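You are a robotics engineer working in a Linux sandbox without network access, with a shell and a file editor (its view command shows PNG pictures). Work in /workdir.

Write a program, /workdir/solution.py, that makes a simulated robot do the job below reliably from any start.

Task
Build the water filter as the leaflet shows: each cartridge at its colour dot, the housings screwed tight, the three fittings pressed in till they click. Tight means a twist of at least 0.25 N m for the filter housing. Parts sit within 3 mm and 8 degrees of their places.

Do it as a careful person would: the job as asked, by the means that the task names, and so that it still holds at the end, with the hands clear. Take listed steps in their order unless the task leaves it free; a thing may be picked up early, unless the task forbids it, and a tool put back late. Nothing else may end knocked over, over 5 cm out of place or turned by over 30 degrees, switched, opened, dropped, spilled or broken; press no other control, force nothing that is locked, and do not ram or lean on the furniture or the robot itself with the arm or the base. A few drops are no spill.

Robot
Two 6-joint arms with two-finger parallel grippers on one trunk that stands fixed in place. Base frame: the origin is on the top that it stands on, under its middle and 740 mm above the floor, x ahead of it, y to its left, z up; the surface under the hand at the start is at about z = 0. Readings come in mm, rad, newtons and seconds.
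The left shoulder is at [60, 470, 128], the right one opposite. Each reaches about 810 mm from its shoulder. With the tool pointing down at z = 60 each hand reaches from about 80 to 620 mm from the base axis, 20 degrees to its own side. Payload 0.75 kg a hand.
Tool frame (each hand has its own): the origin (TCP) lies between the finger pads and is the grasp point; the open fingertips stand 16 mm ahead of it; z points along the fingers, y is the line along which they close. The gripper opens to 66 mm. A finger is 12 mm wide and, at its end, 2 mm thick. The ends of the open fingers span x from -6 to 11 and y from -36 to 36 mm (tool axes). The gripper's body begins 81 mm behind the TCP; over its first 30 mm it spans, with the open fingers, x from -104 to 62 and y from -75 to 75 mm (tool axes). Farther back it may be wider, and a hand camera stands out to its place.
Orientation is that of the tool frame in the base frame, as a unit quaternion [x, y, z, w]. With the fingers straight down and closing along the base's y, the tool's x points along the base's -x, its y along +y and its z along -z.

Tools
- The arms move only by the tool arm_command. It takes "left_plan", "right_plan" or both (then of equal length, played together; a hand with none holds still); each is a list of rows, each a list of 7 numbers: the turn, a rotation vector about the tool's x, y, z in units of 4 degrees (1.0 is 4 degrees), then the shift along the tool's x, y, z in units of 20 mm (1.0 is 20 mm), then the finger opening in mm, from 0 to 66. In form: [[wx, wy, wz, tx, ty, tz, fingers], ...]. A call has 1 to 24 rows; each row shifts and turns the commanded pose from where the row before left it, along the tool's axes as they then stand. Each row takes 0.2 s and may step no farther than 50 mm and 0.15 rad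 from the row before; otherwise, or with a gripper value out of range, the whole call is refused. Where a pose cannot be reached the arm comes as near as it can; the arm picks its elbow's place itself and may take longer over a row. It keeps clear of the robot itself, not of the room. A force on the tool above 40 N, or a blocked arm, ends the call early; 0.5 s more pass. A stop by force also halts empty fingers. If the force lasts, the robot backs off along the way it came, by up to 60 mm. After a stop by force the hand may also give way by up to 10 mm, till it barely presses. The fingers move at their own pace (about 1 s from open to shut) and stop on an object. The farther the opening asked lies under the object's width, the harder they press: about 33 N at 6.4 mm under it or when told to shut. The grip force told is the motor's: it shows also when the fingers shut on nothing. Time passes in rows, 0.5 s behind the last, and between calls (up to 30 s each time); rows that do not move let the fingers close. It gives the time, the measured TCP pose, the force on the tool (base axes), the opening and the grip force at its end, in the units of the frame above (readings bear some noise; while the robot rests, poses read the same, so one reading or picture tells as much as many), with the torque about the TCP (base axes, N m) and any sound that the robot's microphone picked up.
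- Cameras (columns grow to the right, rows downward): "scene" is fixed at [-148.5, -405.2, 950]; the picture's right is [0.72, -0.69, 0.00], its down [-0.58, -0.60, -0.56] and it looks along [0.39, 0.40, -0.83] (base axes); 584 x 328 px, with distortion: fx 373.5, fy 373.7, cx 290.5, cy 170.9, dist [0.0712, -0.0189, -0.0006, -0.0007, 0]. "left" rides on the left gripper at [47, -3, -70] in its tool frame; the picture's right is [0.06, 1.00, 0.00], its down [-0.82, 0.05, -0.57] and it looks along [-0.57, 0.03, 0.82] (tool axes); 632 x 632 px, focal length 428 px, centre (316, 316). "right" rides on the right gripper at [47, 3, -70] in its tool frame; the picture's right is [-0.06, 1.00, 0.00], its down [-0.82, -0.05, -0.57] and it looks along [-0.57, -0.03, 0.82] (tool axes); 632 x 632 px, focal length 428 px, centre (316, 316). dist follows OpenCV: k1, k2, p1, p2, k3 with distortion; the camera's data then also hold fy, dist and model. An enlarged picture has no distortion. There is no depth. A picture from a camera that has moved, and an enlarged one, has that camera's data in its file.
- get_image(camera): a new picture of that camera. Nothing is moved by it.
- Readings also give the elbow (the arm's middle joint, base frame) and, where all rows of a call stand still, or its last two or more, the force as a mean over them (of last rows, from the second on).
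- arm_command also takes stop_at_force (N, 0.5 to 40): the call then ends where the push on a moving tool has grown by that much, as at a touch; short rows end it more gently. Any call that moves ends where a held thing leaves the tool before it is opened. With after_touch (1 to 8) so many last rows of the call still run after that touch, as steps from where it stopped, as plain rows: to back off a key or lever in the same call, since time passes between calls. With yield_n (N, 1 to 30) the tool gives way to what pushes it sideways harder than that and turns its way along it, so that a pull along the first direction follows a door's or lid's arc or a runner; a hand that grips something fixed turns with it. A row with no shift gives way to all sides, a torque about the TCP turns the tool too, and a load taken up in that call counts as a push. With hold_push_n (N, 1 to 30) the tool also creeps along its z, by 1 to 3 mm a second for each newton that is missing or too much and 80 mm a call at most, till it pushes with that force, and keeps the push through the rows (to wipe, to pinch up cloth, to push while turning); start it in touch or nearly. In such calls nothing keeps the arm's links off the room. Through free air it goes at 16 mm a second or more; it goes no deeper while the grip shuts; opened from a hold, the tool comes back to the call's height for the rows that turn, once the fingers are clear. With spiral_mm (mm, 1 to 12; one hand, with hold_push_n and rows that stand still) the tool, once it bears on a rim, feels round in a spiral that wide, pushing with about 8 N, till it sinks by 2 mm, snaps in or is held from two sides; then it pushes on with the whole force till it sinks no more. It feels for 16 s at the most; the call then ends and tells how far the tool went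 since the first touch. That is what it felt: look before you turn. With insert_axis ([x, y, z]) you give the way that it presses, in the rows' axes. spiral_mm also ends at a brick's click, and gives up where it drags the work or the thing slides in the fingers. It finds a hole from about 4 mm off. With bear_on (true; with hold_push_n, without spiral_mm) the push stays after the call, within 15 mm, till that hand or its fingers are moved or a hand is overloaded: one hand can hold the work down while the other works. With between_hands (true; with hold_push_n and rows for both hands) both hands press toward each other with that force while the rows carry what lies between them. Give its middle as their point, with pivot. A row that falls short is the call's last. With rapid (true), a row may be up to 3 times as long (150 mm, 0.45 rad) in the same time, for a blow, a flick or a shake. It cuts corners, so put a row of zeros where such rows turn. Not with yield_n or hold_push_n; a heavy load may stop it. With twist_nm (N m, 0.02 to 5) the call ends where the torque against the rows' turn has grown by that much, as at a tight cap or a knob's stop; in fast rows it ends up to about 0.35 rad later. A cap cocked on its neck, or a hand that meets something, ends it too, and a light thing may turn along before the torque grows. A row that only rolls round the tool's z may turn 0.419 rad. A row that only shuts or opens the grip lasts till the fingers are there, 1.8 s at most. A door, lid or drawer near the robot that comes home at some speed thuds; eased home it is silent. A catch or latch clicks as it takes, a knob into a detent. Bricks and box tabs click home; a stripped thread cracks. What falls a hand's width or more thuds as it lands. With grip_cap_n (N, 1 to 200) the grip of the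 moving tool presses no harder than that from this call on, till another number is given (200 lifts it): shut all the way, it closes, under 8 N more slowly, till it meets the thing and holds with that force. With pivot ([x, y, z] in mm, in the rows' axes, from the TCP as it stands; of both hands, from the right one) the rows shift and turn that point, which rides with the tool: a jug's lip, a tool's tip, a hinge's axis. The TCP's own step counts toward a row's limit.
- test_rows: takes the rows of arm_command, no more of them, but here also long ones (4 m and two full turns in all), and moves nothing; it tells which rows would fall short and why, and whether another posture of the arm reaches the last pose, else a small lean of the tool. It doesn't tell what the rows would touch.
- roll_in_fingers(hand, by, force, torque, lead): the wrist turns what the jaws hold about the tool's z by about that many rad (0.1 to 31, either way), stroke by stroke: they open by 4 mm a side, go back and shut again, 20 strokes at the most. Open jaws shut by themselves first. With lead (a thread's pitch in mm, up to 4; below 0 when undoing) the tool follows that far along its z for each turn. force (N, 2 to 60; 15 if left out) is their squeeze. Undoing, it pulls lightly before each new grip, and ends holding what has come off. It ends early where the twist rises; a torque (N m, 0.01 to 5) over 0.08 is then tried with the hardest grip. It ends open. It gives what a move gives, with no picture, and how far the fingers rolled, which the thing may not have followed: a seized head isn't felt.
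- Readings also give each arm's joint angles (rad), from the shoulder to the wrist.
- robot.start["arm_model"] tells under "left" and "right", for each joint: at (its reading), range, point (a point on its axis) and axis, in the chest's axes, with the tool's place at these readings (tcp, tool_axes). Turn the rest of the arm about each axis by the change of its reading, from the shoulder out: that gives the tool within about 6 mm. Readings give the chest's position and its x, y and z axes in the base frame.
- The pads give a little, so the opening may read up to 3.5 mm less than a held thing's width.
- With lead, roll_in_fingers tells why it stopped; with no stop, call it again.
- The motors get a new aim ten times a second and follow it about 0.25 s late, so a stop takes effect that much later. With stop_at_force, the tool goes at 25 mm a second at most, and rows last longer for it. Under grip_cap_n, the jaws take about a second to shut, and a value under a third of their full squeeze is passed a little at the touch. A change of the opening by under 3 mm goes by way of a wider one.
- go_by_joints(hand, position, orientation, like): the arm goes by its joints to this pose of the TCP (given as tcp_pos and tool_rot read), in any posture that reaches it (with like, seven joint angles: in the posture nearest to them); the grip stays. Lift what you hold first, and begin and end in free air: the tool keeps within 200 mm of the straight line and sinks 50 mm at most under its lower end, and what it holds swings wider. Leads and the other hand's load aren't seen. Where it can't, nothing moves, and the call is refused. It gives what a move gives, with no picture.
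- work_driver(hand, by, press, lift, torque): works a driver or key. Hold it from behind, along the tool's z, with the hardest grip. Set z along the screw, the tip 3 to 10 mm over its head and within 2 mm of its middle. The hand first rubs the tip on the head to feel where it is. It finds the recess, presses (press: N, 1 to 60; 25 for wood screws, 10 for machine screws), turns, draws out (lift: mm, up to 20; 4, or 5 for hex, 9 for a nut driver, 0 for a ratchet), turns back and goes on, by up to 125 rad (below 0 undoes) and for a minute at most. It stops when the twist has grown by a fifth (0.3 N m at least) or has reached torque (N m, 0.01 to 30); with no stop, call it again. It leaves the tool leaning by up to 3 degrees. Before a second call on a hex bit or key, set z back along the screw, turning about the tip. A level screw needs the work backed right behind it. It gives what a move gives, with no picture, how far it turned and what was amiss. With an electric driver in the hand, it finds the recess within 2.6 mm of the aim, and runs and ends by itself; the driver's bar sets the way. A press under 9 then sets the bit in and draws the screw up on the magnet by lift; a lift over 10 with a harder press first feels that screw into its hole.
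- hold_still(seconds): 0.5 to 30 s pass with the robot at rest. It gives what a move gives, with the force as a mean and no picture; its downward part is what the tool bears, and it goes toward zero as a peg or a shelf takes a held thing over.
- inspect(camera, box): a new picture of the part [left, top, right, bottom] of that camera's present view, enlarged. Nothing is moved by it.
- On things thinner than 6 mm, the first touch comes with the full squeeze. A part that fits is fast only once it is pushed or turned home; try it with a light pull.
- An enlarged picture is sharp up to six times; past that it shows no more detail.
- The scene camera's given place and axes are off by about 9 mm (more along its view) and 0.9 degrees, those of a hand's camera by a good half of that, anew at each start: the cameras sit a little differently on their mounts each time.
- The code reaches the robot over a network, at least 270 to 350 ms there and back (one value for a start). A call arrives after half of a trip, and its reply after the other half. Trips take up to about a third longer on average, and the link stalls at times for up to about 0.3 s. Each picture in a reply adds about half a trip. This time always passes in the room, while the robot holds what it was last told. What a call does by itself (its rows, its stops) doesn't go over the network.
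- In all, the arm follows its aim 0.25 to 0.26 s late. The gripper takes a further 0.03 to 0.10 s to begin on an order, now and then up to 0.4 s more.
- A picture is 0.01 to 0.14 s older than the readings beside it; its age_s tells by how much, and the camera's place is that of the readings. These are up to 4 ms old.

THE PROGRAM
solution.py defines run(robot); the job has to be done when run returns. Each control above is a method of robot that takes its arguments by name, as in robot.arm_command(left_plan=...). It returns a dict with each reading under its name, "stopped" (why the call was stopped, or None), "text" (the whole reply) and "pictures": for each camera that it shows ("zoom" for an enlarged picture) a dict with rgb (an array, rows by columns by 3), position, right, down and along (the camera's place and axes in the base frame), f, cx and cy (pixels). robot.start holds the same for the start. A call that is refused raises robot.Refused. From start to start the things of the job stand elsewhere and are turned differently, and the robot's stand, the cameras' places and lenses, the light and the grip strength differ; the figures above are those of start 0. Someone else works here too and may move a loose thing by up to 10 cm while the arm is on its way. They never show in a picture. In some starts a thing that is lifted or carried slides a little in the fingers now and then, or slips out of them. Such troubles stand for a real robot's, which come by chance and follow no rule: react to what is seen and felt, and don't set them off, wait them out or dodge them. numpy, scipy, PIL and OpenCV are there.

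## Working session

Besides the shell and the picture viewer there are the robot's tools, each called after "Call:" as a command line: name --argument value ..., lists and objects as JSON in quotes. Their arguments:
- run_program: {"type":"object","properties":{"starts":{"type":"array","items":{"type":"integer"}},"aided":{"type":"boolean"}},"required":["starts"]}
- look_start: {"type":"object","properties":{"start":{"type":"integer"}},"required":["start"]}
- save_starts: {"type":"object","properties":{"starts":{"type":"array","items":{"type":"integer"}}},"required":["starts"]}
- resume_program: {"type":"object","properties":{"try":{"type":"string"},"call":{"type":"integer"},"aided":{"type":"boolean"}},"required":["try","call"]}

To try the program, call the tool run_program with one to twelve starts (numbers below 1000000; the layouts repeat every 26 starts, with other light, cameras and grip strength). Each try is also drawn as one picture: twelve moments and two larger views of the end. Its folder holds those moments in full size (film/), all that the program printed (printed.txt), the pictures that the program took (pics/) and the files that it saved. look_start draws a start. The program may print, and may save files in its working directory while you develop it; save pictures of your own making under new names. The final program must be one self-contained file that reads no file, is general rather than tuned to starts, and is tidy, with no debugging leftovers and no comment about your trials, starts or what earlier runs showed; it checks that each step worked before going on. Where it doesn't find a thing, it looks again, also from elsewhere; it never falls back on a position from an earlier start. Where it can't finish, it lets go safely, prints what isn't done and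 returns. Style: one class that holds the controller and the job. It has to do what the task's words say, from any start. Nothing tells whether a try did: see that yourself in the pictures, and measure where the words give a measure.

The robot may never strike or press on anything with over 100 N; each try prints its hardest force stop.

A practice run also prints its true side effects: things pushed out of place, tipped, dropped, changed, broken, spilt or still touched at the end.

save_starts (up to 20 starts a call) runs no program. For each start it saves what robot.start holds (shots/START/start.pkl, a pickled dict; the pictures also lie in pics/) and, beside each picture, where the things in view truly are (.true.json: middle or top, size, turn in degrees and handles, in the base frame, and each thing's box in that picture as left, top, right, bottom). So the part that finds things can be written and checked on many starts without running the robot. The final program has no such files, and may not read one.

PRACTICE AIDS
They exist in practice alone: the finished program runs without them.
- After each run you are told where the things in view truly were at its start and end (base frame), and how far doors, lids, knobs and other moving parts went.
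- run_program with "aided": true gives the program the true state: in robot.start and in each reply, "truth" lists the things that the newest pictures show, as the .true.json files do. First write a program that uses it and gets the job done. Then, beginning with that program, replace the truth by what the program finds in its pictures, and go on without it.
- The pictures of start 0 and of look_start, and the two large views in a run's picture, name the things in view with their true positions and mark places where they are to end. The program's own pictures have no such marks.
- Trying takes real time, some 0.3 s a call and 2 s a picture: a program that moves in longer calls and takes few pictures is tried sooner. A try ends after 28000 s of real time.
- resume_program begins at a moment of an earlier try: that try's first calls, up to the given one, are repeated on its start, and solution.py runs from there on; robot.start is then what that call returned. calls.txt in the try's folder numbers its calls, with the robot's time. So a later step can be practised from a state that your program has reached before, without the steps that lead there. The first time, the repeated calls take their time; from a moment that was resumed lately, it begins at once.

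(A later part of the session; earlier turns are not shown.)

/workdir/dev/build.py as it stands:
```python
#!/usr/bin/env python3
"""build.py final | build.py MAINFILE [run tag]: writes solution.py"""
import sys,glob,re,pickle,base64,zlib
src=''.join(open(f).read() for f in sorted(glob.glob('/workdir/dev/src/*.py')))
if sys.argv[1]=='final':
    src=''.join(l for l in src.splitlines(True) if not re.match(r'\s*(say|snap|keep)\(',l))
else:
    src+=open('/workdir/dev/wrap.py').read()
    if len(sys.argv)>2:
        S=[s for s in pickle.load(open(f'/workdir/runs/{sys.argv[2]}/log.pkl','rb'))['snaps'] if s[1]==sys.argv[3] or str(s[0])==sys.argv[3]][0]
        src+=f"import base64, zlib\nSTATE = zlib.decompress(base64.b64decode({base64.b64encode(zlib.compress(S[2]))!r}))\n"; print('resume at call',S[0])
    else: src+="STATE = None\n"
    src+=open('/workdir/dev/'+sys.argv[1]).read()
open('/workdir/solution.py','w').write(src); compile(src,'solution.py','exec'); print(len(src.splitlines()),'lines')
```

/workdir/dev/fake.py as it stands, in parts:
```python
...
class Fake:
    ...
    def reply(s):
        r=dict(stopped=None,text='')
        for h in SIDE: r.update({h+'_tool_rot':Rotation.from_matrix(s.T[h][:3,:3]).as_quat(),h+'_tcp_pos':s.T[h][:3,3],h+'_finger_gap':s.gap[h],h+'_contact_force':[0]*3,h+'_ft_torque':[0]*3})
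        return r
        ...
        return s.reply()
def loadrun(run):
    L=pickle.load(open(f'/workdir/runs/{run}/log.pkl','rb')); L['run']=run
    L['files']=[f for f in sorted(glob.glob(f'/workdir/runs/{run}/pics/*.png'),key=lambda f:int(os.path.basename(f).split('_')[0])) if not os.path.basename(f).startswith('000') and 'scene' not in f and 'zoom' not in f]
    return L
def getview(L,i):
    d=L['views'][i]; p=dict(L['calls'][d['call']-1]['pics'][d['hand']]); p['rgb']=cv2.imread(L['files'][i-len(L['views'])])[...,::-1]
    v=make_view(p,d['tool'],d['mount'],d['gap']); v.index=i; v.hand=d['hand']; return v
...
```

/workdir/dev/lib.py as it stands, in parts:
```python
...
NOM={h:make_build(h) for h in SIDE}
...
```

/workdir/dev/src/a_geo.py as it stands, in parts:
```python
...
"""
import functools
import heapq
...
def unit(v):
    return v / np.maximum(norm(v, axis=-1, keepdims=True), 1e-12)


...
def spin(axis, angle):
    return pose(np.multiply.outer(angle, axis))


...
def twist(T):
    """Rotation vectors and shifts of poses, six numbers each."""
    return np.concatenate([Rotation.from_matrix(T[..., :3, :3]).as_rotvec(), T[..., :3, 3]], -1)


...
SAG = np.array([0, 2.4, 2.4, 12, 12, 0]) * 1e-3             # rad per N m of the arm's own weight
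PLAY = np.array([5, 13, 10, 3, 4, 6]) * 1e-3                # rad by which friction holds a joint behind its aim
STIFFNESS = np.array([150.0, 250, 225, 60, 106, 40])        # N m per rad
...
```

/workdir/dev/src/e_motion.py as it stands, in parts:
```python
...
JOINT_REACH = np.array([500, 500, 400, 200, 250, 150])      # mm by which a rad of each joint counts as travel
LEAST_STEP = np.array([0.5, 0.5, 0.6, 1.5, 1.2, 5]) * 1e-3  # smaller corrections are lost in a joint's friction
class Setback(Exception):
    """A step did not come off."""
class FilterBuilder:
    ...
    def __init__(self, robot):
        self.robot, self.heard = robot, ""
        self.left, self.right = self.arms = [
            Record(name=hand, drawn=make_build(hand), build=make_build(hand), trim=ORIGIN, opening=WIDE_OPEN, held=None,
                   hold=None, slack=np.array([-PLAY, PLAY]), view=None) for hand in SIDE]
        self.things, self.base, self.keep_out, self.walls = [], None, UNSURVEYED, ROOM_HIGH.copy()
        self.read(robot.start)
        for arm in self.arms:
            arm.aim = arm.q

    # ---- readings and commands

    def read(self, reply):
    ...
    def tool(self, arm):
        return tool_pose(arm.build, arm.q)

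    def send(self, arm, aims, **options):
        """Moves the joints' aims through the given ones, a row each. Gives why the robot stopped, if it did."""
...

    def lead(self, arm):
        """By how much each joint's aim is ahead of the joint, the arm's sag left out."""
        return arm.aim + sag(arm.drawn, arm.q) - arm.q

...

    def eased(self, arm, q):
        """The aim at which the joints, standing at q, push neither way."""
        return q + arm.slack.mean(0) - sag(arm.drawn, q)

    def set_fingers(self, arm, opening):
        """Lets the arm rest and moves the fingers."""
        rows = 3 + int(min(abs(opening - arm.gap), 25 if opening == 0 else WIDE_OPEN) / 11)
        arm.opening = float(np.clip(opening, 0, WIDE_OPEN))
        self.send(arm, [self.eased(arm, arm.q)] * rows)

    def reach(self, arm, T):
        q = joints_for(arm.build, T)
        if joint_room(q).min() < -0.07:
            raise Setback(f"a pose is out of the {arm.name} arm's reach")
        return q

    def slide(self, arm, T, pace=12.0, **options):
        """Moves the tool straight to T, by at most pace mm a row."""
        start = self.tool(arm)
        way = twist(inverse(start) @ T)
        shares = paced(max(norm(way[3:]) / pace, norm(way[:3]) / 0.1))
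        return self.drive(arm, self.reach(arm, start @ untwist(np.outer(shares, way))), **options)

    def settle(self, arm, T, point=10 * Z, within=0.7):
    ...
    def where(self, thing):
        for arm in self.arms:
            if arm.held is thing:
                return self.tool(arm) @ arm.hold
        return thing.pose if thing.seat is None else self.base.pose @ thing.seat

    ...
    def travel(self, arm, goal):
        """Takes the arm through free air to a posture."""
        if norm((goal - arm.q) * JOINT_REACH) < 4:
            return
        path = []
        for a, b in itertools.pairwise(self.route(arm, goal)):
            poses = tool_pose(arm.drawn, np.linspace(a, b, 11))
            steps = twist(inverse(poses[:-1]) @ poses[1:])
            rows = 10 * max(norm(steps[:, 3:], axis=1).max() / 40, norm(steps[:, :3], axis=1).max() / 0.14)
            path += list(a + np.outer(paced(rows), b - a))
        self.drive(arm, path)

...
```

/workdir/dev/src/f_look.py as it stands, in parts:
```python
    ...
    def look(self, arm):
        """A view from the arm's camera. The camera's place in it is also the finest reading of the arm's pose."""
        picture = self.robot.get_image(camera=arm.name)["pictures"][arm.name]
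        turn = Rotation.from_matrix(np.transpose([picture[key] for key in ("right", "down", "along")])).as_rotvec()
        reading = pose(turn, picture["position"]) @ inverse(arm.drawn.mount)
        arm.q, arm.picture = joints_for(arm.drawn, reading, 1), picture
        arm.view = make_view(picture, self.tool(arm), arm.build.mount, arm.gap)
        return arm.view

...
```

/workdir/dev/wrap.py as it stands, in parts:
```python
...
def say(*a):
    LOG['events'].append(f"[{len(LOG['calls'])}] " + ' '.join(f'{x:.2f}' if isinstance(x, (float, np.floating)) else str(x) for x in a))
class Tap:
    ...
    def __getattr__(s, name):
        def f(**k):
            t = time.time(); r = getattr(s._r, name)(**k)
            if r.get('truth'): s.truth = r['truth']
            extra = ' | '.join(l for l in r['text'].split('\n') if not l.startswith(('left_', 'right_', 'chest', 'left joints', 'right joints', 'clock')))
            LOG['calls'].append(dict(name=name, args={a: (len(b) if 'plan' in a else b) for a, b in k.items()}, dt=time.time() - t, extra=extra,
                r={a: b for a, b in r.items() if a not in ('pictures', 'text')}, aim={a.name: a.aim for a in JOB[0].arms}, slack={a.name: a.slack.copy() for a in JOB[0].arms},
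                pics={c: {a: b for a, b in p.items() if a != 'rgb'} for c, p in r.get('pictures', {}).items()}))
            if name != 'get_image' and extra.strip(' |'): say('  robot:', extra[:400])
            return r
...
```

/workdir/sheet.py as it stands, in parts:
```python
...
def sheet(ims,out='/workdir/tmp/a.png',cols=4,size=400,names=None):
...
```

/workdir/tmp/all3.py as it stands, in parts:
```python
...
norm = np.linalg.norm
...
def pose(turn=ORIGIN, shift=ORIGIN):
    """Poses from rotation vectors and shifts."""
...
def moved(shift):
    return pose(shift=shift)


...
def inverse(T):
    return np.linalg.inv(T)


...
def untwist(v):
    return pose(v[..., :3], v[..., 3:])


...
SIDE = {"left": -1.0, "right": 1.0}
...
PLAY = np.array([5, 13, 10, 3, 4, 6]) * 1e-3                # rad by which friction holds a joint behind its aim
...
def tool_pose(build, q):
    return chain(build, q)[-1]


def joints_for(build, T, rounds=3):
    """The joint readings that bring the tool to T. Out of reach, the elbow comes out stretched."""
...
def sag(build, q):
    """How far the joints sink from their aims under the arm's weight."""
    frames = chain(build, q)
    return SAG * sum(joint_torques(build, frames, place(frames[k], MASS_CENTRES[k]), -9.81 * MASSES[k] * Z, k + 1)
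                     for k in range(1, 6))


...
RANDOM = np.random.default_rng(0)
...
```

```bash
cd /workdir; cut -c1-200 runs/012_start2/events.txt | tail -27; for s in 8 11 12 17 24 25 13; do echo $s; grep -E '^\[[0-9]+\] [0-5] [03] ' runs/012_start$s/events.txt | python -c "
import sys,re,numpy as np
o=[]
for l in sys.stdin:
    v=np.array(re.findall(r'\[([^\]]*)\]',l)[1].split(),float); o.append('%.1f/%.0f'%(np.linalg.norm(v[3:]),np.linalg.norm(v[:3])))
print(*o)"; done
```

```text
 [-2.36 -1.12  0.02 -0.46 -0.21  0.  ]
 [ 6.6  11.27 -4.   -0.69  0.05  5.66]] [-8.08 -2.65 -2.06 16.47 36.51 49.75]
[84] 0 0 [  1.12 -16.44  -5.12  -3.76  -1.42  -1.43] [ -1.33  -3.49  -0.02 -14.99  -3.41  -6.49] [-9.   -8.74 -1.49  1.5  -3.09 -3.09 -1.42 10.41 22.38  7.5   3.41  0.92]
[85] 0 1 [  3.5  -10.57  -3.61  -2.97  -1.3   -1.3 ] [ -1.54  -0.86  -3.75 -10.78   2.37  -5.76] [-9.   -8.74 -1.49  1.5  -3.09 -3.09  0.38 11.26 22.38  7.5   1.07  6.98]
[86] 0 2 [22.94 -7.25  1.76 -0.05 -1.8   3.42] [  3.5    7.72   1.64 -17.21   9.29   8.53] [ -9.    -8.74  -1.49   1.5  -10.    -3.09  -2.5    3.62  20.71   7.5    1.07  -1.55]
[87] 0 3 [ -0.97 -12.65   5.28  -1.58   0.98  -0.36] [  2.94   1.    -1.58 -11.28  -5.13   8.6 ] [-11.95  -9.71   0.11   1.5   -4.83 -11.98  -2.5    3.62  20.71   7.5    1.07  -1.55]
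[88] 1 0 [15.85 -4.61 -3.3  -0.93 -3.51  2.69] [ -2.1   -0.55   9.48 -11.15   2.91  -2.3 ] [-9.85 -9.19  0.11  1.5  -4.83 -9.68 -2.5   3.62 11.21  7.5  -1.97 -1.55]
[89] 1 1 [  1.14 -14.45  -5.14  -3.18  -1.24  -0.38] [ -1.45  -2.98   2.74 -13.26  -5.7   -5.83] [-9.85 -9.19 -2.62  1.5   0.93 -9.68 -1.05  6.57 11.21  7.5  -1.97 -1.55]
[90] 1 2 [  1.34 -18.74  -3.26  -4.58  -0.47  -2.54] [ -0.34   0.25  -9.19 -17.17   1.22  -5.13] [-9.85 -9.19  5.    1.5   0.93 -9.68 -0.72  6.33 11.21  7.5  -2.    3.88]
[91] 1 3 [  7.15 -12.74   6.06  -2.46  -1.16  -0.43] [  0.72   0.72  -2.23 -14.66   2.35   7.09] [-9.85 -9.19  5.    1.5  -1.43 -9.68 -0.72  6.33 13.43  7.5  -2.   -3.  ]
[92] 2 0 [  4.1  -10.97  -3.2   -1.04  -0.67  -0.35] [  2.82  -1.43   2.01 -12.05  -0.89   0.51] [-9.85 -7.78  5.    1.5  -0.55 -9.68 -2.5   6.33 11.43  7.5  -2.   -3.  ]
[93] 2 1 [  8.33 -11.04  -1.78  -1.63  -1.87   0.35] [  0.75  -1.44   3.71 -13.74   0.7    0.52] [-10.6   -7.78   1.29   1.5   -0.55  -9.68  -2.5    8.4   11.43   7.5   -2.    -3.  ]
[94] 2 2 [  7.06 -11.08   2.47  -1.14  -1.37   0.3 ] [  2.1   -1.44   4.04 -13.37  -0.38   6.14] [-12.5   -7.78  -2.76   1.5   -0.55  -9.68  -2.5   10.47  11.43   7.5   -2.    -3.  ]
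[95] 2 3 [  2.98 -12.92   3.04  -2.52  -0.98  -0.81] [  0.23  -1.48  -0.47 -12.94  -1.     3.66] [-12.5   -7.78  -2.28   1.5   -0.55 -13.64  -2.5   12.58  11.43   7.5   -2.    -3.  ]
[96] 3 0 [ 12.93 -13.36  -0.2   -2.19  -1.34   0.73] [  1.82   3.47  -1.73 -17.88   4.84   3.39] [-12.5  -11.22  -2.28   1.5   -5.46 -13.64  -2.5   12.58  13.14   7.5   -2.    -3.  ]
[97] 3 1 [  6.96 -11.22   0.64  -2.06  -2.42   0.09] [ -0.78  -3.54   5.3  -13.11  -0.41   1.42] [-11.72  -7.73  -2.28   1.5   -5.07 -13.64  -2.5   12.58   7.83   7.5   -2.    -3.  ]
[98] 3 2 [  0.63 -17.01  -0.29  -3.25  -0.74   0.41] [ -0.63  -2.05   4.28 -15.7   -9.02   1.06] [-11.72  -7.73  -6.55   1.5   -5.07 -13.64  -1.62  14.62   7.83   7.5   -2.    -3.  ]
[99] 3 3 [  4.75 -11.23  -1.1   -1.57   0.76   0.13] [  3.15   4.49  -4.9  -12.58   0.78   2.79] [-11.72  -7.73  -1.65   1.5   -5.07 -13.64  -2.5   10.19   7.83   7.5   -2.    -3.  ]
[100] 4 0 [  0.24 -13.18  -4.68  -3.11  -2.03  -0.07] [ -2.92  -5.89   7.56 -11.8   -7.74  -6.23] [-11.72  -7.73  -9.2    1.5   -5.07 -13.64   0.42  16.01   7.83   7.5    5.8    2.28]
[101] 4 1 [11.59 -9.6   1.55 -1.66 -1.25 -0.82] [  2.09   3.    -6.46 -13.72  10.45   3.32] [-11.72  -7.73  -2.76   1.5   -5.07 -13.64  -1.67  13.04   7.83   7.5   -2.    -1.04]
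[102] 4 2 [  0.62 -11.38   9.35  -2.5   -1.14  -0.81] [ -0.97  -3.15   1.64 -10.48  -2.95   8.66] [-10.75  -4.61  -2.76   1.5   -2.09 -13.64  -1.67  13.04   6.2    7.5   -2.    -1.04]
[103] 4 3 [  8.91 -13.47  -1.9   -2.34  -0.94   1.1 ] [  0.82   2.5    0.46 -16.13  -0.13   0.68] [-10.75  -4.61  -3.22   1.5   -2.09 -14.32  -2.49  10.57   6.2    7.5   -1.91  -1.04]
[104] 5 0 [  7.92 -17.37  -7.73  -2.43  -1.14   0.46] [  2.28  -0.06   2.74 -19.46  -2.02  -3.61] [-10.75  -4.56  -3.22   1.5   -2.09 -14.32  -2.49  10.57   3.47   7.5   -1.91  -1.04]
[105] 5 1 [  2.01 -13.28  -6.96  -2.1   -0.72   0.16] [  0.72  -1.91   3.78 -13.07  -5.35  -4.92] [-11.47  -4.56  -6.99   1.5   -2.09 -14.32  -2.49  10.57   3.47   7.5    3.47  -1.04]
[106] 5 2 [  3.56 -19.56  -9.14  -3.14  -0.94  -0.12] [  1.41  -2.03   3.35 -19.51  -5.86  -6.17] [-12.5   -4.56 -10.33   1.5   -2.09 -14.32  -2.49  13.23   3.47   7.5    9.58  -1.04]
[107] 5 3 [  9.81 -13.48   3.92  -3.37  -1.93  -1.04] [ -0.73   0.93  -5.2  -16.19   7.21   2.96] [-11.77  -4.56  -5.14   1.5   -2.09 -14.32  -2.49  12.3    3.47   7.5    2.33  -3.  ]
[107] SNAP end
8
3.0/16 0.7/6 1.3/7 1.1/5 1.4/3 0.9/2 1.8/6 1.1/4 2.0/7 0.5/4 0.8/7 2.7/12
11
0.4/11 1.4/6 1.1/10 1.2/6 2.0/10 1.0/6 2.1/13 0.8/5 1.7/3 0.8/3 0.8/3 1.7/5
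12
5.4/23 4.3/13 1.1/4 0.6/4 1.0/3 1.3/5 1.6/3 0.6/4 1.8/11 1.1/5 1.3/4 2.4/4
17
2.2/5 2.7/13 3.8/10 0.7/3 1.8/10 1.7/9 1.0/5 1.6/5 1.5/5 1.2/7 0.6/9 1.7/5
24
3.2/14 0.3/4 2.2/5 1.6/2 2.7/8 0.3/4 1.7/7 1.1/2 0.7/7 2.8/5 2.2/3 1.9/5
25
11.9/29 0.9/3 1.1/4 2.0/7 1.3/5 1.4/4 0.2/3 1.0/6 0.7/5 1.7/2 1.9/1 2.1/4
13
9.5/28 1.5/4 2.9/8 1.7/6 2.0/16 1.1/7 0.7/2 0.3/3 1.3/9 1.1/5 1.5/7 0.4/5
```

```bash
cd /workdir/dev; cat > s1.py <<'E'
from fake import *
for s in (8,17):
    L=loadrun(f'012_start{s}'); b=NOM['right']; prev=None
    for c in L['calls'][-25:-7]:
        r=c['r']; T=pose(Rotation.from_quat(r['right_tool_rot']).as_rotvec(),r['right_tcp_pos']); q=joints_for(b,T,1); aim=c['aim']['right']
        qj=np.array(r['right_joint angles'])[[0,1,3,4,5,6]]
        if prev is not None: print(np.round((aim-prev[1])*1e3).astype(int),np.round((q-prev[0])*1e3).astype(int),np.round((aim+sag(b,q)-q)*1e3).astype(int),np.round((qj-q)*1e3).astype(int))
        prev=q,aim
    print(q)
E
python s1.py
```

```text
[  7 -38  89 -11 -72  22] [ -1 -17  88  -5 -77  23] [ 3 11  2 -7 13  8] [ 1  0 -2  0  1 -1]
[ 2 26  1 -5  1  0] [  1   8   0 -10   6   6] [ 5 29  3 -2  7  2] [ 0  1  0  0 -1  0]
[  1 -26   2   6   4   0] [ 1 -5  0  1  4  2] [5 8 5 3 8 0] [1 1 0 0 0 0]
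[ 0 23  2  4  0  0] [ 1  0  4  6 -3  1] [ 5 30  2  1 11 -1] [ 0  0 -1  2 -1 -1]
[  0   4 -12  -5   0   0] [ 0  5 -1  1  4  0] [ 4 29 -8 -5  7 -1] [ 0  1  0  1  1 -1]
[  0 -24   0  -3  -8   0] [-1  0 -5 -5 -3 -3] [ 6  5 -4 -3  2  2] [1 1 0 0 0 1]
[ 1 -2 11  6  0  0] [ 2 -5  0 -1 -1  1] [5 8 7 4 4 1] [-1  1 -1  1  0  0]
[-10  25   5   3   6   0] [-1  2  4  7  2 -1] [-4 30  9  0  8  1] [ 0 -1  1  0 -1  1]
[-16  26 -64   0  16 -27] [-14  28 -50   0  19 -19] [-7 29 -5  0  5 -7] [ 0  0  0  1  0 -1]
[ -2 -24  17   0  -6   0] [-2 -1  3 -1 -6  0] [-8  6  9  1  5 -6] [-1  0  0  0  1 -2]
[-1  0  0  0  3  0] [ 0 -2  2  0  0  0] [-8  8  7  1  9 -6] [ 0  0 -1  0  1 -2]
[ -1  23 -14   0   4   0] [-2 -1  1  0  1 -4] [-7 32 -8  1 13 -2] [ 0  0 -2  0  2 -2]
[ 19 -32  24   0   1  17] [ 5 -9  9  3  7  6] [ 8  9  7 -2  6  9] [-1  0  0  1  0  0]
[  3  25 -17  -5  -8   0] [ 4  6 -7 -4 -4  9] [ 7 28 -3 -2  2  0] [ 0 -1  1  1 -1 -3]
[-15 -25  15   0   0 -15] [-2 -7  6 -1 -3 -5] [-6 10  6 -2  4 -9] [ 0  1 -1  1 -1  2]
[  0  22 -10   3   4   0] [-1  2 -1  0  2 -7] [-5 30 -4  1  6 -2] [ 1  1 -1  0  1  0]
[ -25  -49  140   -5 -111   17] [ -24  -27  126   -2 -108    9] [-5  7 10 -2  4  6] [-1  0  0  0 -3 -2]
[ 1.06  0.17  1.52 -0.27  1.32  1.1 ]
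[-14  18 -36   9  52 -11] [ -2  15 -25   1  39  -3] [-5 23 -4  5 12 -5] [-1  1 -1  1  1 -3]
[-4  3 -9  4  0 -8] [ -3   4 -13   1  11  -8] [-6 22  0  7  1 -5] [ 0  0 -1  1  0  1]
[ -1 -26   4   2 -10   0] [-6 -2 -5 10 -5 -4] [-1 -2  9 -1 -3 -2] [ 0  1 -2 -1  1 -2]
[ 13  25   9 -10  -3   0] [  6   0   5 -11 -11   0] [ 5 23 12  0  4 -2] [-1  2 -2  0  2 -2]
[-15 -29  12   3   0   0] [ -6 -13  13   0   1  -2] [-4  7 11  3  3  0] [ 0  0  1  3 -1 -2]
[ -2  25 -12   5   2   0] [-3  6 -2  3 -1 -2] [-3 26  0  5  6  2] [-1  1  3 -1 -2 -2]
[0 3 0 0 3 0] [ 0  3  1 -2  0  1] [-4 25  0  6  9  2] [-1  1  0  1  0 -1]
[0 0 0 1 3 0] [-1  1 -1  1  3 -1] [-3 25  1  7  9  3] [-1  0  1  0 -1  0]
[ 30  27 -18   0 -10  33] [ 22  29 -19   7   0  29] [ 5 23  2  0 -1  6] [ 0 -1  2  1  0  0]
[  0 -19  10  -7  -3   0] [  1  -2   4  -9 -10   7] [4 6 8 2 6 0] [-1  1 -1  3  1 -3]
[ -8   0  -9   7  10 -16] [  0  -1  -1   2   6 -10] [-4  8  0  6 10 -7] [-1  0  0  2  1 -2]
[-1 17 -2  0  0  0] [ 0  2 -4  0 11 -1] [-6 22  2  6 -2 -6] [-1 -1  2  1 -3 -1]
[-3  3 -1  0 -8  0] [ -2  -1   4   2 -16   1] [-6 27 -3  4  6 -6] [ 1  0 -2  0  2 -2]
[-1  4 -5 -5  8  0] [-3  1 -2  0  2 -3] [-4 30 -6  0 12 -3] [ 1  0  1  2 -1  1]
[11  3 -3 -2  0  0] [ 5 10 -7 -2  6  1] [ 2 23 -2  0  6 -4] [ 1  0  0 -1  0  0]
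[ -9 -24  14   0  -8   0] [ 0 -2 -1 -1  0  0] [-7  2 12  1 -1 -4] [ 0  0  0  2  0 -2]
[-20 -16   1   8  14 -18] [-18 -19   7   3   6 -12] [-10   5   7   6   6 -10] [ 0  0  0  1  1 -2]
[ 1.11  0.19  1.31 -0.26  1.52  1.11]
```

```bash
cd /workdir/dev; cat > s2.py <<'E'
from fake import *
from scipy.optimize import least_squares
for s in (2,8,11,12,17,24,25,13):
  L=loadrun(f'012_start{s}')
  for h in SIDE:
    b=NOM[h]; prev=None; D=[]
    for c in L['calls'][:-24]:
        if h+'_plan' not in c['args']: continue
        r=c['r']; T=pose(Rotation.from_quat(r[h+'_tool_rot']).as_rotvec(),r[h+'_tcp_pos']); q=joints_for(b,T,1); aim=c['aim'][h]
        if prev is not None and abs(aim-q).max()<.08: D.append((aim,q,np.sign(q-prev)))
        prev=q
    A,Q,S=map(np.array,zip(*D)); C=moved((340,-170*SIDE[h],240)); G=sag(b,Q)
    def res(x): return (joints_for(b,C@untwist(x[:6]*[1e-3,1e-3,1e-3,1,1,1])@inverse(C)@tool_pose(b,A),1)+G*(1+x[6])-Q-S*(PLAY+x[7:13]*1e-3))*1e3
    x=least_squares(lambda x:res(x).ravel(),np.zeros(13),loss='soft_l1',f_scale=3).x
    mad=lambda r:np.round(1.48*np.median(abs(r),0)).astype(int)
    print(s,h[0],len(A),np.round(x[:6],1),round(x[6],2),np.round(PLAY*1e3+x[7:]).astype(int),mad(res(0*x)),mad(res(x)))
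E
python s2.py
```

```text
2 l 18 [-11.8 -21.9  -1.3   0.4  -0.3   7.7] -0.03 [6 9 8 2 1 5] [12 17 12 24  7  8] [3 5 7 4 5 3]
2 r 18 [ -2.7 -16.2  -1.    0.6  -0.1   3.1] -0.1 [ 4 10 10  2  1  4] [11  9  9 26  6 10] [2 4 5 1 4 4]
8 l 18 [-14.7 -17.6  -0.2  -0.3  -0.7   7.3] -0.08 [5 7 5 2 0 4] [11 15  6 22  8  8] [2 4 4 3 4 3]
8 r 18 [ 23.5 -10.    1.9  -0.6  -0.8   7.4] -0.05 [5 8 6 2 1 5] [15 27 14 22  8  7] [2 3 4 3 3 2]
11 l 18 [-19.4  -9.7  -0.2   0.1   0.2   6.8] -0.08 [ 4 10  7  2  1  6] [ 9 19  6 21  8  5] [2 2 3 3 2 3]
11 r 17 [ 19.4 -16.5  -1.9  -0.3  -0.9   8.5] 0.08 [5 7 9 2 1 6] [10 20  7 16 11  7] [3 4 4 3 4 3]
12 l 18 [-16.8 -15.8  -1.4  -0.2  -0.    8.2] 0.08 [5 7 6 2 1 4] [13 13  7 21  5 10] [1 2 4 4 4 5]
12 r 17 [ 21.9 -15.6  -5.2  -0.1  -2.    8.3] -0.01 [4 8 6 3 0 4] [11 27 11 23 14 11] [2 3 4 4 4 4]
17 l 18 [-15.5  -8.8   0.5   0.2  -0.5   6.1] -0.12 [5 9 6 1 0 4] [ 6 10 15 18  5  6] [3 6 9 3 4 4]
17 r 18 [ 21.  -12.7   1.2   0.1  -0.6   7.9] 0.03 [5 7 5 2 1 4] [ 7 22 10 15  9 10] [3 5 6 4 5 4]
24 l 18 [-17.  -14.    0.3  -1.    0.7   7.5] -0.08 [5 9 6 1 0 6] [13 25  9 29  8 10] [2 4 4 2 2 4]
24 r 19 [ 18.9 -12.3   0.8  -0.1  -0.7   6.4] -0.13 [ 4  7  8 -1  0  4] [10 24  9 26 11 18] [3 4 3 3 3 4]
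25 l 18 [-16.1 -12.   -1.2  -0.3  -0.3   7.3] -0.07 [3 8 7 1 2 3] [ 9 13 12 16  6 11] [4 3 6 3 5 6]
25 r 18 [ 19.5 -18.    0.1  -0.3  -0.7   8.6] 0.06 [4 9 8 1 0 5] [11 24  6 18  9  9] [2 4 5 2 3 2]
13 l 16 [-21.  -14.5   1.7   0.1   0.3   8.2] 0.1 [6 9 5 2 2 7] [13 21  6 18 11  8] [2 4 3 4 5 4]
13 r 18 [ 19.1 -16.7  -1.8  -0.2   0.3   9.2] 0.13 [7 7 6 2 0 5] [11 16 12 15  8 12] [4 6 4 3 4 5]
```

```bash
cd /workdir/dev; python - <<'E'
p='src/e_motion.py'; s=open(p).read()
s=s.replace('''            arm.aim = arm.q

''','''            arm.aim, arm.aim_known = self.eased(arm, arm.q), False

''',1)
s=s.replace('''    def lead(self, arm):''','''    def set_aim(self, arm):
        """Rows only change the robot's aim, so where that is in doubt it is set outright. This needs free air."""
        aim = self.eased(arm, arm.q)
        T = tool_pose(arm.drawn, aim)
        with contextlib.suppress(self.robot.Refused):
            self.read(self.robot.go_by_joints(hand=arm.name, position=T[:3, 3].tolist(), like=np.insert(aim, 2, 0).tolist(),
                                              orientation=Rotation.from_matrix(T[:3, :3]).as_quat().tolist()))
            arm.aim, arm.aim_known = aim, True

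    def lead(self, arm):''')
s=s.replace('''        if norm((goal - arm.q) * JOINT_REACH) < 4:
''','''        if not arm.aim_known:
            self.set_aim(arm)
        if norm((goal - arm.q) * JOINT_REACH) < 4:
''')
open(p,'w').write(s)
p='src/a_geo.py'; s=open(p).read()
s=s.replace("import functools","import contextlib\nimport functools").replace("[5, 13, 10, 3, 4, 6]) * 1e-3  ","[5, 9, 7, 2, 1.5, 5]) * 1e-3  ")
open(p,'w').write(s)
E
cat > m2.py <<'E'
def main(job):
    job.keep_out=[]
    arm=job.right; T=pose(np.pi*Y,(300,-100,230))@spin(Y,-.3)
    job.travel(arm,job.reach(arm,T))
    S=[1e3,1e3,1e3,1,1,1]
    for rows in (1,6):
        a=job.eased(arm,arm.q); E=[]
        for i in range(8): job.send(arm,[a]*rows); E.append(twist(inverse(T)@job.tool(arm))*S)
        say('still',rows,np.std(E,0))
    for size,rest,pace in ((25,2,12),(25,0,12),(25,6,12),(25,2,3),(3,2,12)):
        E=[];Q=[]
        for k in range(10):
            G=moved(unit(RANDOM.normal(0,1,3))*size)@T; arm.slack=np.array([-PLAY,PLAY]); q0=arm.q
            job.slide(arm,G,pace,rest=rest); E.append(twist(inverse(G)@job.tool(arm))*S); Q.append((arm.q-job.reach(arm,G))*np.sign(job.reach(arm,G)-q0)*1e3)
        say(size,rest,pace,'mean',np.mean(E,0).round(1),'sd',np.std(E,0).round(1),'over',np.mean(Q,0).round(1))
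    E=[]
    for k in range(8):
        for G in (moved(20*Z)@T,T): arm.slack=np.array([-PLAY,PLAY]); job.slide(arm,G,5)
        E.append(twist(inverse(G)@job.tool(arm))*S)
    say('repeat',np.mean(E,0).round(1),'sd',np.std(E,0).round(1))
E
python build.py m2.py
```

```text
1093 lines
```

Call:
run_program --starts '[8,17]' --aided true

```text
start 8: the program ran to its end; ended at 211 s after 84 calls; force stops 0; side effects: none; picture: runs/013_start8/film.png
truly, at the start (base frame, mm): water filter base middle [270.0, 27.0, 26.0], turned -166.0 degrees; housing seal middle [283.0, 277.0, 31.0], turned -90.0 degrees; orange filter cartridge middle [384.0, 510.0, 50.0], turned -77.0 degrees; housing seal middle [368.0, 277.0, 31.0], turned -90.0 degrees; black filter cartridge middle [553.0, 421.0, 50.0], turned 97.0 degrees; housing seal middle [453.0, 277.0, 31.0], turned -90.0 degrees; green filter cartridge middle [189.0, 367.0, 50.0], turned -113.0 degrees; filter housing middle [283.0, -250.0, 80.0], turned -90.0 degrees; filter housing middle [393.0, -246.0, 80.0], turned -96.0 degrees; filter housing middle [468.0, -294.0, 80.0], turned -104.0 degrees; inlet elbow middle [105.0, -222.0, 8.0], turned 54.0 degrees; filter spout middle [489.0, -47.0, 13.0], turned -170.0 degrees; drain stopper middle [513.0, -49.0, 9.0], turned 101.0 degrees; cartridge board middle [368.0, 330.0, 14.0], turned -90.0 degrees; water filter leaflet middle [623.0, 26.0, 133.0], turned -88.0 degrees; housing board middle [368.0, -310.0, 10.0], turned -90.0 degrees
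truly, at the end (base frame, mm): water filter base middle [270.0, 27.0, 26.0], turned -166.0 degrees; housing seal middle [283.0, 277.0, 31.0], turned -90.0 degrees; orange filter cartridge middle [384.0, 510.0, 50.0], turned -77.0 degrees; housing seal middle [368.0, 277.0, 31.0], turned -90.0 degrees; black filter cartridge middle [553.0, 421.0, 50.0], turned 97.0 degrees; housing seal middle [453.0, 277.0, 31.0], turned -90.0 degrees; green filter cartridge middle [189.0, 367.0, 50.0], turned -113.0 degrees; filter housing middle [283.0, -250.0, 80.0], turned -90.0 degrees; filter housing middle [393.0, -246.0, 80.0], turned -96.0 degrees; filter housing middle [468.0, -294.0, 80.0], turned -104.0 degrees; inlet elbow middle [105.0, -222.0, 8.0], turned 54.0 degrees; filter spout middle [489.0, -47.0, 13.0], turned -170.0 degrees; drain stopper middle [513.0, -49.0, 9.0], turned 101.0 degrees; cartridge board middle [368.0, 330.0, 14.0], turned -90.0 degrees; housing board middle [368.0, -310.0, 10.0], turned -90.0 degrees; water filter leaflet middle [623.0, 26.0, 133.0], turned -88.0 degrees
calls 84 pics 0 real 98 cpu 1

start 17: the program ran to its end; ended at 210 s after 84 calls; force stops 0; side effects: none; picture: runs/013_start17/film.png
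truly, at the start (base frame, mm): water filter base middle [373.0, 13.0, 26.0], turned -87.0 degrees; housing seal middle [283.0, 277.0, 31.0], turned -90.0 degrees; orange filter cartridge middle [457.0, 499.0, 50.0], turned 79.0 degrees; housing seal middle [368.0, 277.0, 31.0], turned -90.0 degrees; black filter cartridge middle [453.0, 390.0, 55.0], turned -90.0 degrees; housing seal middle [453.0, 277.0, 31.0], turned -90.0 degrees; green filter cartridge middle [333.0, 478.0, 50.0], turned 33.0 degrees; filter housing middle [237.0, -345.0, 80.0], turned 63.0 degrees; filter housing middle [361.0, -269.0, 80.0], turned -165.0 degrees; filter housing middle [439.0, -339.0, 80.0], turned -97.0 degrees; inlet elbow middle [180.0, -43.0, 8.0], turned 149.0 degrees; filter spout middle [235.0, -432.0, 19.0], turned 62.0 degrees; drain stopper middle [464.0, -99.0, 16.0], turned 110.0 degrees; cartridge board middle [368.0, 330.0, 14.0], turned -90.0 degrees; housing board middle [324.0, -335.0, 10.0], turned -96.0 degrees; water filter leaflet middle [618.0, 10.0, 133.0], turned -90.0 degrees
truly, at the end (base frame, mm): water filter base middle [373.0, 13.0, 26.0], turned -87.0 degrees; housing seal middle [283.0, 277.0, 31.0], turned -90.0 degrees; orange filter cartridge middle [457.0, 499.0, 50.0], turned 79.0 degrees; housing seal middle [368.0, 277.0, 31.0], turned -90.0 degrees; black filter cartridge middle [453.0, 390.0, 55.0], turned -90.0 degrees; housing seal middle [453.0, 277.0, 31.0], turned -90.0 degrees; green filter cartridge middle [333.0, 478.0, 50.0], turned 33.0 degrees; filter housing middle [237.0, -345.0, 80.0], turned 63.0 degrees; filter housing middle [361.0, -269.0, 80.0], turned -165.0 degrees; filter housing middle [439.0, -339.0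, 80.0], turned -97.0 degrees; inlet elbow middle [180.0, -43.0, 8.0], turned 149.0 degrees; filter spout middle [235.0, -432.0, 19.0], turned 62.0 degrees; drain stopper middle [464.0, -99.0, 16.0], turned 110.0 degrees; cartridge board middle [368.0, 330.0, 14.0], turned -90.0 degrees; housing board middle [324.0, -335.0, 10.0], turned -96.0 degrees; water filter leaflet middle [618.0, 10.0, 133.0], turned -90.0 degrees
calls 84 pics 0 real 96 cpu 1
```

```bash
cd /workdir; cat runs/013_*/events.txt | cut -c1-250
```

```text
[10] still 1 [0.99 0.   0.15 0.06 0.16 0.15]
[18] still 6 [0.88 0.   1.05 0.06 0.08 0.22]
[28] 25 2 12 mean [ 2.  -0.3 -0.1 -0.3 -0.2  1. ] sd [3.1 2.1 1.5 0.7 0.7 0.9] over [-0.  -1.7  0.1 -0.3  0.4  1.2]
[38] 25 0 12 mean [ 0.4 -1.1  0.1 -0.4 -0.5  1. ] sd [2.5 1.3 2.1 0.8 0.6 1.1] over [ 0.2 -1.2  0.5  0.5 -0.2  0.6]
[48] 25 6 12 mean [ 0.7 -2.   2.1 -0.1 -0.6  0.9] sd [1.3 3.1 2.5 0.7 0.8 0.6] over [ 0.5 -0.7 -1.1  0.6 -1.  -1.2]
[58] 25 2 3 mean [ 2.9 -0.7 -0.8 -0.  -1.1  0.6] sd [2.6 2.  2.  0.9 0.8 1.1] over [ 0.1 -1.9  3.9 -0.5 -0.2  0.4]
[68] 3 2 12 mean [-0.2 -1.3  0.2  0.2 -1.   0.4] sd [4.3 1.9 3.6 0.8 0.8 1.1] over [-0.5 -0.3  2.8 -1.3 -0.7 -1.7]
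[84] repeat [-0.1 -0.9 -4.3  0.4 -0.5  1.1] sd [2.2 2.8 1.6 0.7 0.3 0.6]
[84] SNAP end
[10] still 1 [0.65 0.   0.1  0.04 0.16 0.14]
[18] still 6 [1.19 0.65 0.18 0.21 0.11 0.29]
[28] 25 2 12 mean [ 0.8  0.3 -1.3  0.   0.3  1.3] sd [2.1 2.9 1.8 0.6 0.5 0.8] over [-1.  -2.2 -0.8  0.3 -0.8 -0.8]
[38] 25 0 12 mean [ 1.1 -0.7 -1.  -0.4  0.4  0.9] sd [3.5 2.9 0.9 0.8 0.7 0.7] over [-1.7 -1.1 -1.4 -0.3 -0.1 -1.4]
[48] 25 6 12 mean [-0.  -0.7 -2.8  0.2  0.4  1.5] sd [2.6 2.4 2.1 0.3 0.5 0.6] over [-0.2 -2.3 -3.2  0.3 -1.3 -1.2]
[58] 25 2 3 mean [ 1.2 -0.7 -2.8  0.3  0.2  1.4] sd [1.5 1.5 1.3 0.9 0.7 1.1] over [-1.8 -0.3  0.9 -0.1 -0.4 -1.6]
[68] 3 2 12 mean [ 2.5 -0.5 -2.   0.   0.2  1.7] sd [3.7 2.9 4.5 0.6 0.8 1.1] over [-1.7 -2.5 -0.2 -1.6 -0.1 -1.6]
[84] repeat [ 0.4  0.4 -4.4  0.1  0.9  1.8] sd [1.5 0.9 2.1 0.3 0.5 0.5]
[84] SNAP end
```

```bash
cd /workdir/dev; python - <<'E'
p='src/e_motion.py'; s=open(p).read()
a=s.index("    def lead(self, arm):"); b=s.index("    def set_fingers(")
s=s[:a]+'''    def eased(self, arm, q):
        """The aim at which the joints, standing at q, push neither way."""
        return q + arm.bias - sag(arm.drawn, q)

    def drive(self, arm, path, free=True, rest=1, **options):
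        """Leads the joints along a path, each aim ahead of its joint by the play. Free moves teach their bias."""
        anchor, lead, heading, aims = arm.q, arm.aim - self.eased(arm, arm.q), np.zeros(6), []
        for q, offset in zip(path, self.eased(arm, np.array(path)) - path):
            going = abs(q - anchor) > LEAST_STEP
            heading = np.where(going, np.sign(q - anchor), heading)
            ahead = np.where(going, heading * PLAY, lead)
            if not aims and abs(ahead - lead).max() > 0.004:
                aims.append(arm.aim + 0.85 * (ahead - lead))
            anchor, lead = np.where(going, q, anchor), ahead
            aims.append(anchor + lead + offset)
        stopped = self.send(arm, aims + aims[-1:] * rest, **options)
        if stopped and free:
            raise Setback(f"the {arm.name} arm stopped: {stopped}")
        if free:
            arm.bias = np.clip(arm.bias + 0.4 * (anchor - arm.q) * (heading != 0), -0.008, 0.008)
        return stopped

'''+s[b:]
s=s.replace("slack=np.array([-PLAY, PLAY])","bias=np.zeros(6)")
s=s.replace("                arm.aim = arm.q\n                return reply","                arm.aim, arm.aim_known = arm.q, False\n                return reply")
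open(p,'w').write(s)
s=open('wrap.py').read().replace("slack={a.name: a.slack.copy()","bias={a.name: a.bias.copy()"); open('wrap.py','w').write(s)
s=open('fake.py').read().replace("def loadrun","""    def go_by_joints(s,hand,position,orientation,like):
        s.T[hand]=pose(Rotation.from_quat(orientation).as_rotvec(),position); return s.reply()
def loadrun"""); open('fake.py','w').write(s)
E
cat ../lay.py; cat ../sheet.py; cat > s3.py <<'E'
from fake import *
for s in (2,8,11):
  L=loadrun(f'012_start{s}')
  for h in SIDE:
    D=np.array([np.r_[twist(inverse(v['reading'])@tool_pose(NOM[h],v['q']))*[1e3,1e3,1e3,1,1,1],tool_pose(NOM[h],v['q'])[:3,3]-v['reading'][:3,3]] for v in L['views'] if v['hand']==h]); print(s,h,D.mean(0),D.std(0))
E
python s3.py
```

```text
import json, pickle, numpy as np, cv2
def things(i):
    seen={}
    for c in ['scene','left','right']:
        for t in json.load(open(f'/workdir/shots/{i}/pics/000_{c}.true.json'))['things']:
            seen[(t['name'],tuple(t['centre']))]=t
    return list(seen.values())
if __name__=='__main__':
  W=np.full((5*300,6*330,3),255,np.uint8)
  for i in range(32):
    T=things(i)
    s=f'{i:2d} '
    for n in ['water filter base','inlet elbow','filter spout','drain stopper','water filter leaflet']:
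        t=[t for t in T if t['name']==n]
        s+=n.split()[-1][:4]+' '+(f"{[int(x) for x in t[0]['centre']]} y{t[0]['yaw']:.0f} t{t[0]['tilt']}" if t else '??')+' | '
    print(s)
    if i>=30: continue
    ox,oy=(i%6)*330,(i//6)*300
    P=lambda x,y:(int(ox+165-y*.25),int(oy+260-x*.25))
    cv2.putText(W,str(i),(ox+5,oy+20),0,.6,(0,0,0),2)
    cv2.rectangle(W,(ox,oy),(ox+330,oy+300),(0,0,0))
    for y in(470,-470): cv2.circle(W,P(60,y),25,(0,0,0))
    cv2.circle(W,P(0,0),10,(0,0,0))
    col={'orange':(0,128,255),'green':(0,200,0),'black':(0,0,0),'inlet':(255,0,0),'drain':(0,0,255)}
    for t in T:
        c=col.get(t['name'].split()[0],(120,120,120)); a=np.radians(t['yaw']); sx,sy,sz=t['size']
        if t['tilt']>45: sx=sz
        if 'spout' in t['name']: c=(255,0,255)
        if sx==sy: cv2.circle(W,P(*t['centre'][:2]),int(sx/8),c,-1 if c[0]!=120 else 1)
        else:
            pts=[P(t['centre'][0]+u*sx/2*np.cos(a)-v*sy/2*np.sin(a),t['centre'][1]+u*sx/2*np.sin(a)+v*sy/2*np.cos(a)) for u,v in((1,1),(1,-1),(-1,-1),(-1,1))]
            cv2.polylines(W,[np.array(pts)],True,c)
  cv2.imwrite('tmp/a.png',W)
#!/usr/bin/env python3
"""sheet.py out cols size files..."""
import sys,cv2,numpy as np,os
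def sheet(ims,out='/workdir/tmp/a.png',cols=4,size=400,names=None):
    rows=-(-len(ims)//cols); W=np.zeros((rows*size,cols*size,3),np.uint8)
    for j,im in enumerate(ims):
        n=names[j] if names else (os.path.basename(im)[:-4] if isinstance(im,str) else str(j))
        if isinstance(im,str): im=cv2.imread(im)
        if im.ndim==2: im=cv2.cvtColor(im,cv2.COLOR_GRAY2BGR)
        s=size/max(im.shape[:2]); im=cv2.resize(im,None,fx=s,fy=s,interpolation=cv2.INTER_AREA if s<1 else cv2.INTER_CUBIC)[:size,:size]
        cv2.putText(im,n,(3,14),0,.45,(0,255,255),1); W[j//cols*size:j//cols*size+im.shape[0],j%cols*size:j%cols*size+im.shape[1]]=im
    cv2.imwrite(out,W)
if __name__=='__main__': sheet(sys.argv[3:],cols=int(sys.argv[1]),size=int(sys.argv[2]))
2 left [ 0.18  0.46  0.67  0.28 -0.46 -0.24  0.15  0.98  0.22] [1.3  1.05 0.63 0.47 0.85 0.28 0.39 0.37 0.23]
2 right [-0.37 -0.2  -1.09  0.31  0.58  0.44  0.94  0.05 -0.11] [1.36 1.17 0.84 0.51 0.39 0.21 0.31 0.2  0.18]
8 left [ 0.01  1.06  1.05  1.45 -0.08  0.47  0.83 -1.95  0.58] [1.28 0.68 0.87 0.87 1.37 0.4  0.39 0.31 0.23]
8 right [-0.64 -0.02 -0.82  0.04 -0.1   0.13 -0.82 -0.03 -0.18] [1.12 0.84 0.78 0.65 0.67 0.3  0.35 0.38 0.14]
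11 left [-0.07  0.51  0.77  0.59  0.26  0.18 -0.88 -0.99  0.27] [0.97 1.28 1.37 0.92 0.76 0.49 0.35 0.36 0.18]
11 right [-0.29  0.55 -1.13  0.57 -0.18  0.59 -0.    1.02 -0.15] [0.97 0.74 0.82 0.49 0.56 0.23 0.34 0.28 0.24]
```

```bash
cd /workdir/dev; python - <<'E'
p='src/f_look.py'; s=open(p).read()
s=s.replace('''        arm.q, arm.picture = joints_for(arm.drawn, reading, 1), picture
''','''        arm.q, arm.picture = joints_for(arm.drawn, reading, 1), picture
        arm.trim = 0.8 * arm.trim + 0.2 * (reading - arm.reading)[:3, 3]
''')
open(p,'w').write(s)
E
cat >> fake.py <<'E'
def truth(L,last=False):
    seen={}
    for c in L['calls']:
        for t in c['r'].get('truth') or []:
            seen[(t['name'],tuple(np.round(np.array(t['centre'])/3)))]=t
    return list(seen.values())
E
cat > s4.py <<'E'
from fake import *
L=loadrun('012_start2')
for t in truth(L)[:16]:
    if 'seal' not in t['name'] and 'cartr' not in t['name']: print({k:v for k,v in t.items() if k not in('box','boxes','handles')})
sheet([np.clip(getview(L,i).image[...,::-1],0,255).astype(np.uint8) for i in range(18,32)],cols=5,size=300)
E
python s4.py
```

```text
{'name': 'water filter base', 'centre': [303.0, 52.0, 26.0], 'size': [330.0, 100.0, 52.0], 'yaw': -65.0, 'tilt': 0, 'foot_top_z': [0.0, 52.0]}
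{'name': 'filter housing', 'centre': [231.0, -255.0, 80.0], 'size': [54.0, 54.0, 120.0], 'yaw': -70.0, 'tilt': 0, 'foot_top_z': [20.0, 140.0]}
{'name': 'filter housing', 'centre': [336.0, -189.0, 80.0], 'size': [54.0, 54.0, 120.0], 'yaw': 158.0, 'tilt': 0, 'foot_top_z': [20.0, 140.0]}
{'name': 'filter housing', 'centre': [405.0, -297.0, 80.0], 'size': [54.0, 54.0, 120.0], 'yaw': 8.0, 'tilt': 0, 'foot_top_z': [20.0, 140.0]}
{'name': 'filter spout', 'centre': [266.0, -368.0, 25.0], 'size': [26.0, 82.0, 166.0], 'yaw': 59.0, 'tilt': 90, 'foot_top_z': [12.0, 38.0]}
{'name': 'drain stopper', 'centre': [76.0, -294.0, 16.0], 'size': [18.0, 18.0, 32.0], 'yaw': 84.0, 'tilt': 0, 'foot_top_z': [0.0, 32.0]}
{'name': 'housing board', 'centre': [318.0, -260.0, 10.0], 'size': [230.0, 270.0, 20.0], 'yaw': -90.0, 'tilt': 0, 'foot_top_z': [0.0, 20.0]}
{'name': 'water filter leaflet', 'centre': [568.0, 60.0, 133.0], 'size': [420.0, 193.0, 265.0], 'yaw': -90.0, 'tilt': 0, 'foot_top_z': [0.0, 265.0]}
{'name': 'inlet elbow', 'centre': [560.0, -238.0, 8.0], 'size': [18.0, 35.0, 42.0], 'yaw': 32.0, 'tilt': 90, 'foot_top_z': [-2.0, 19.0]}
```

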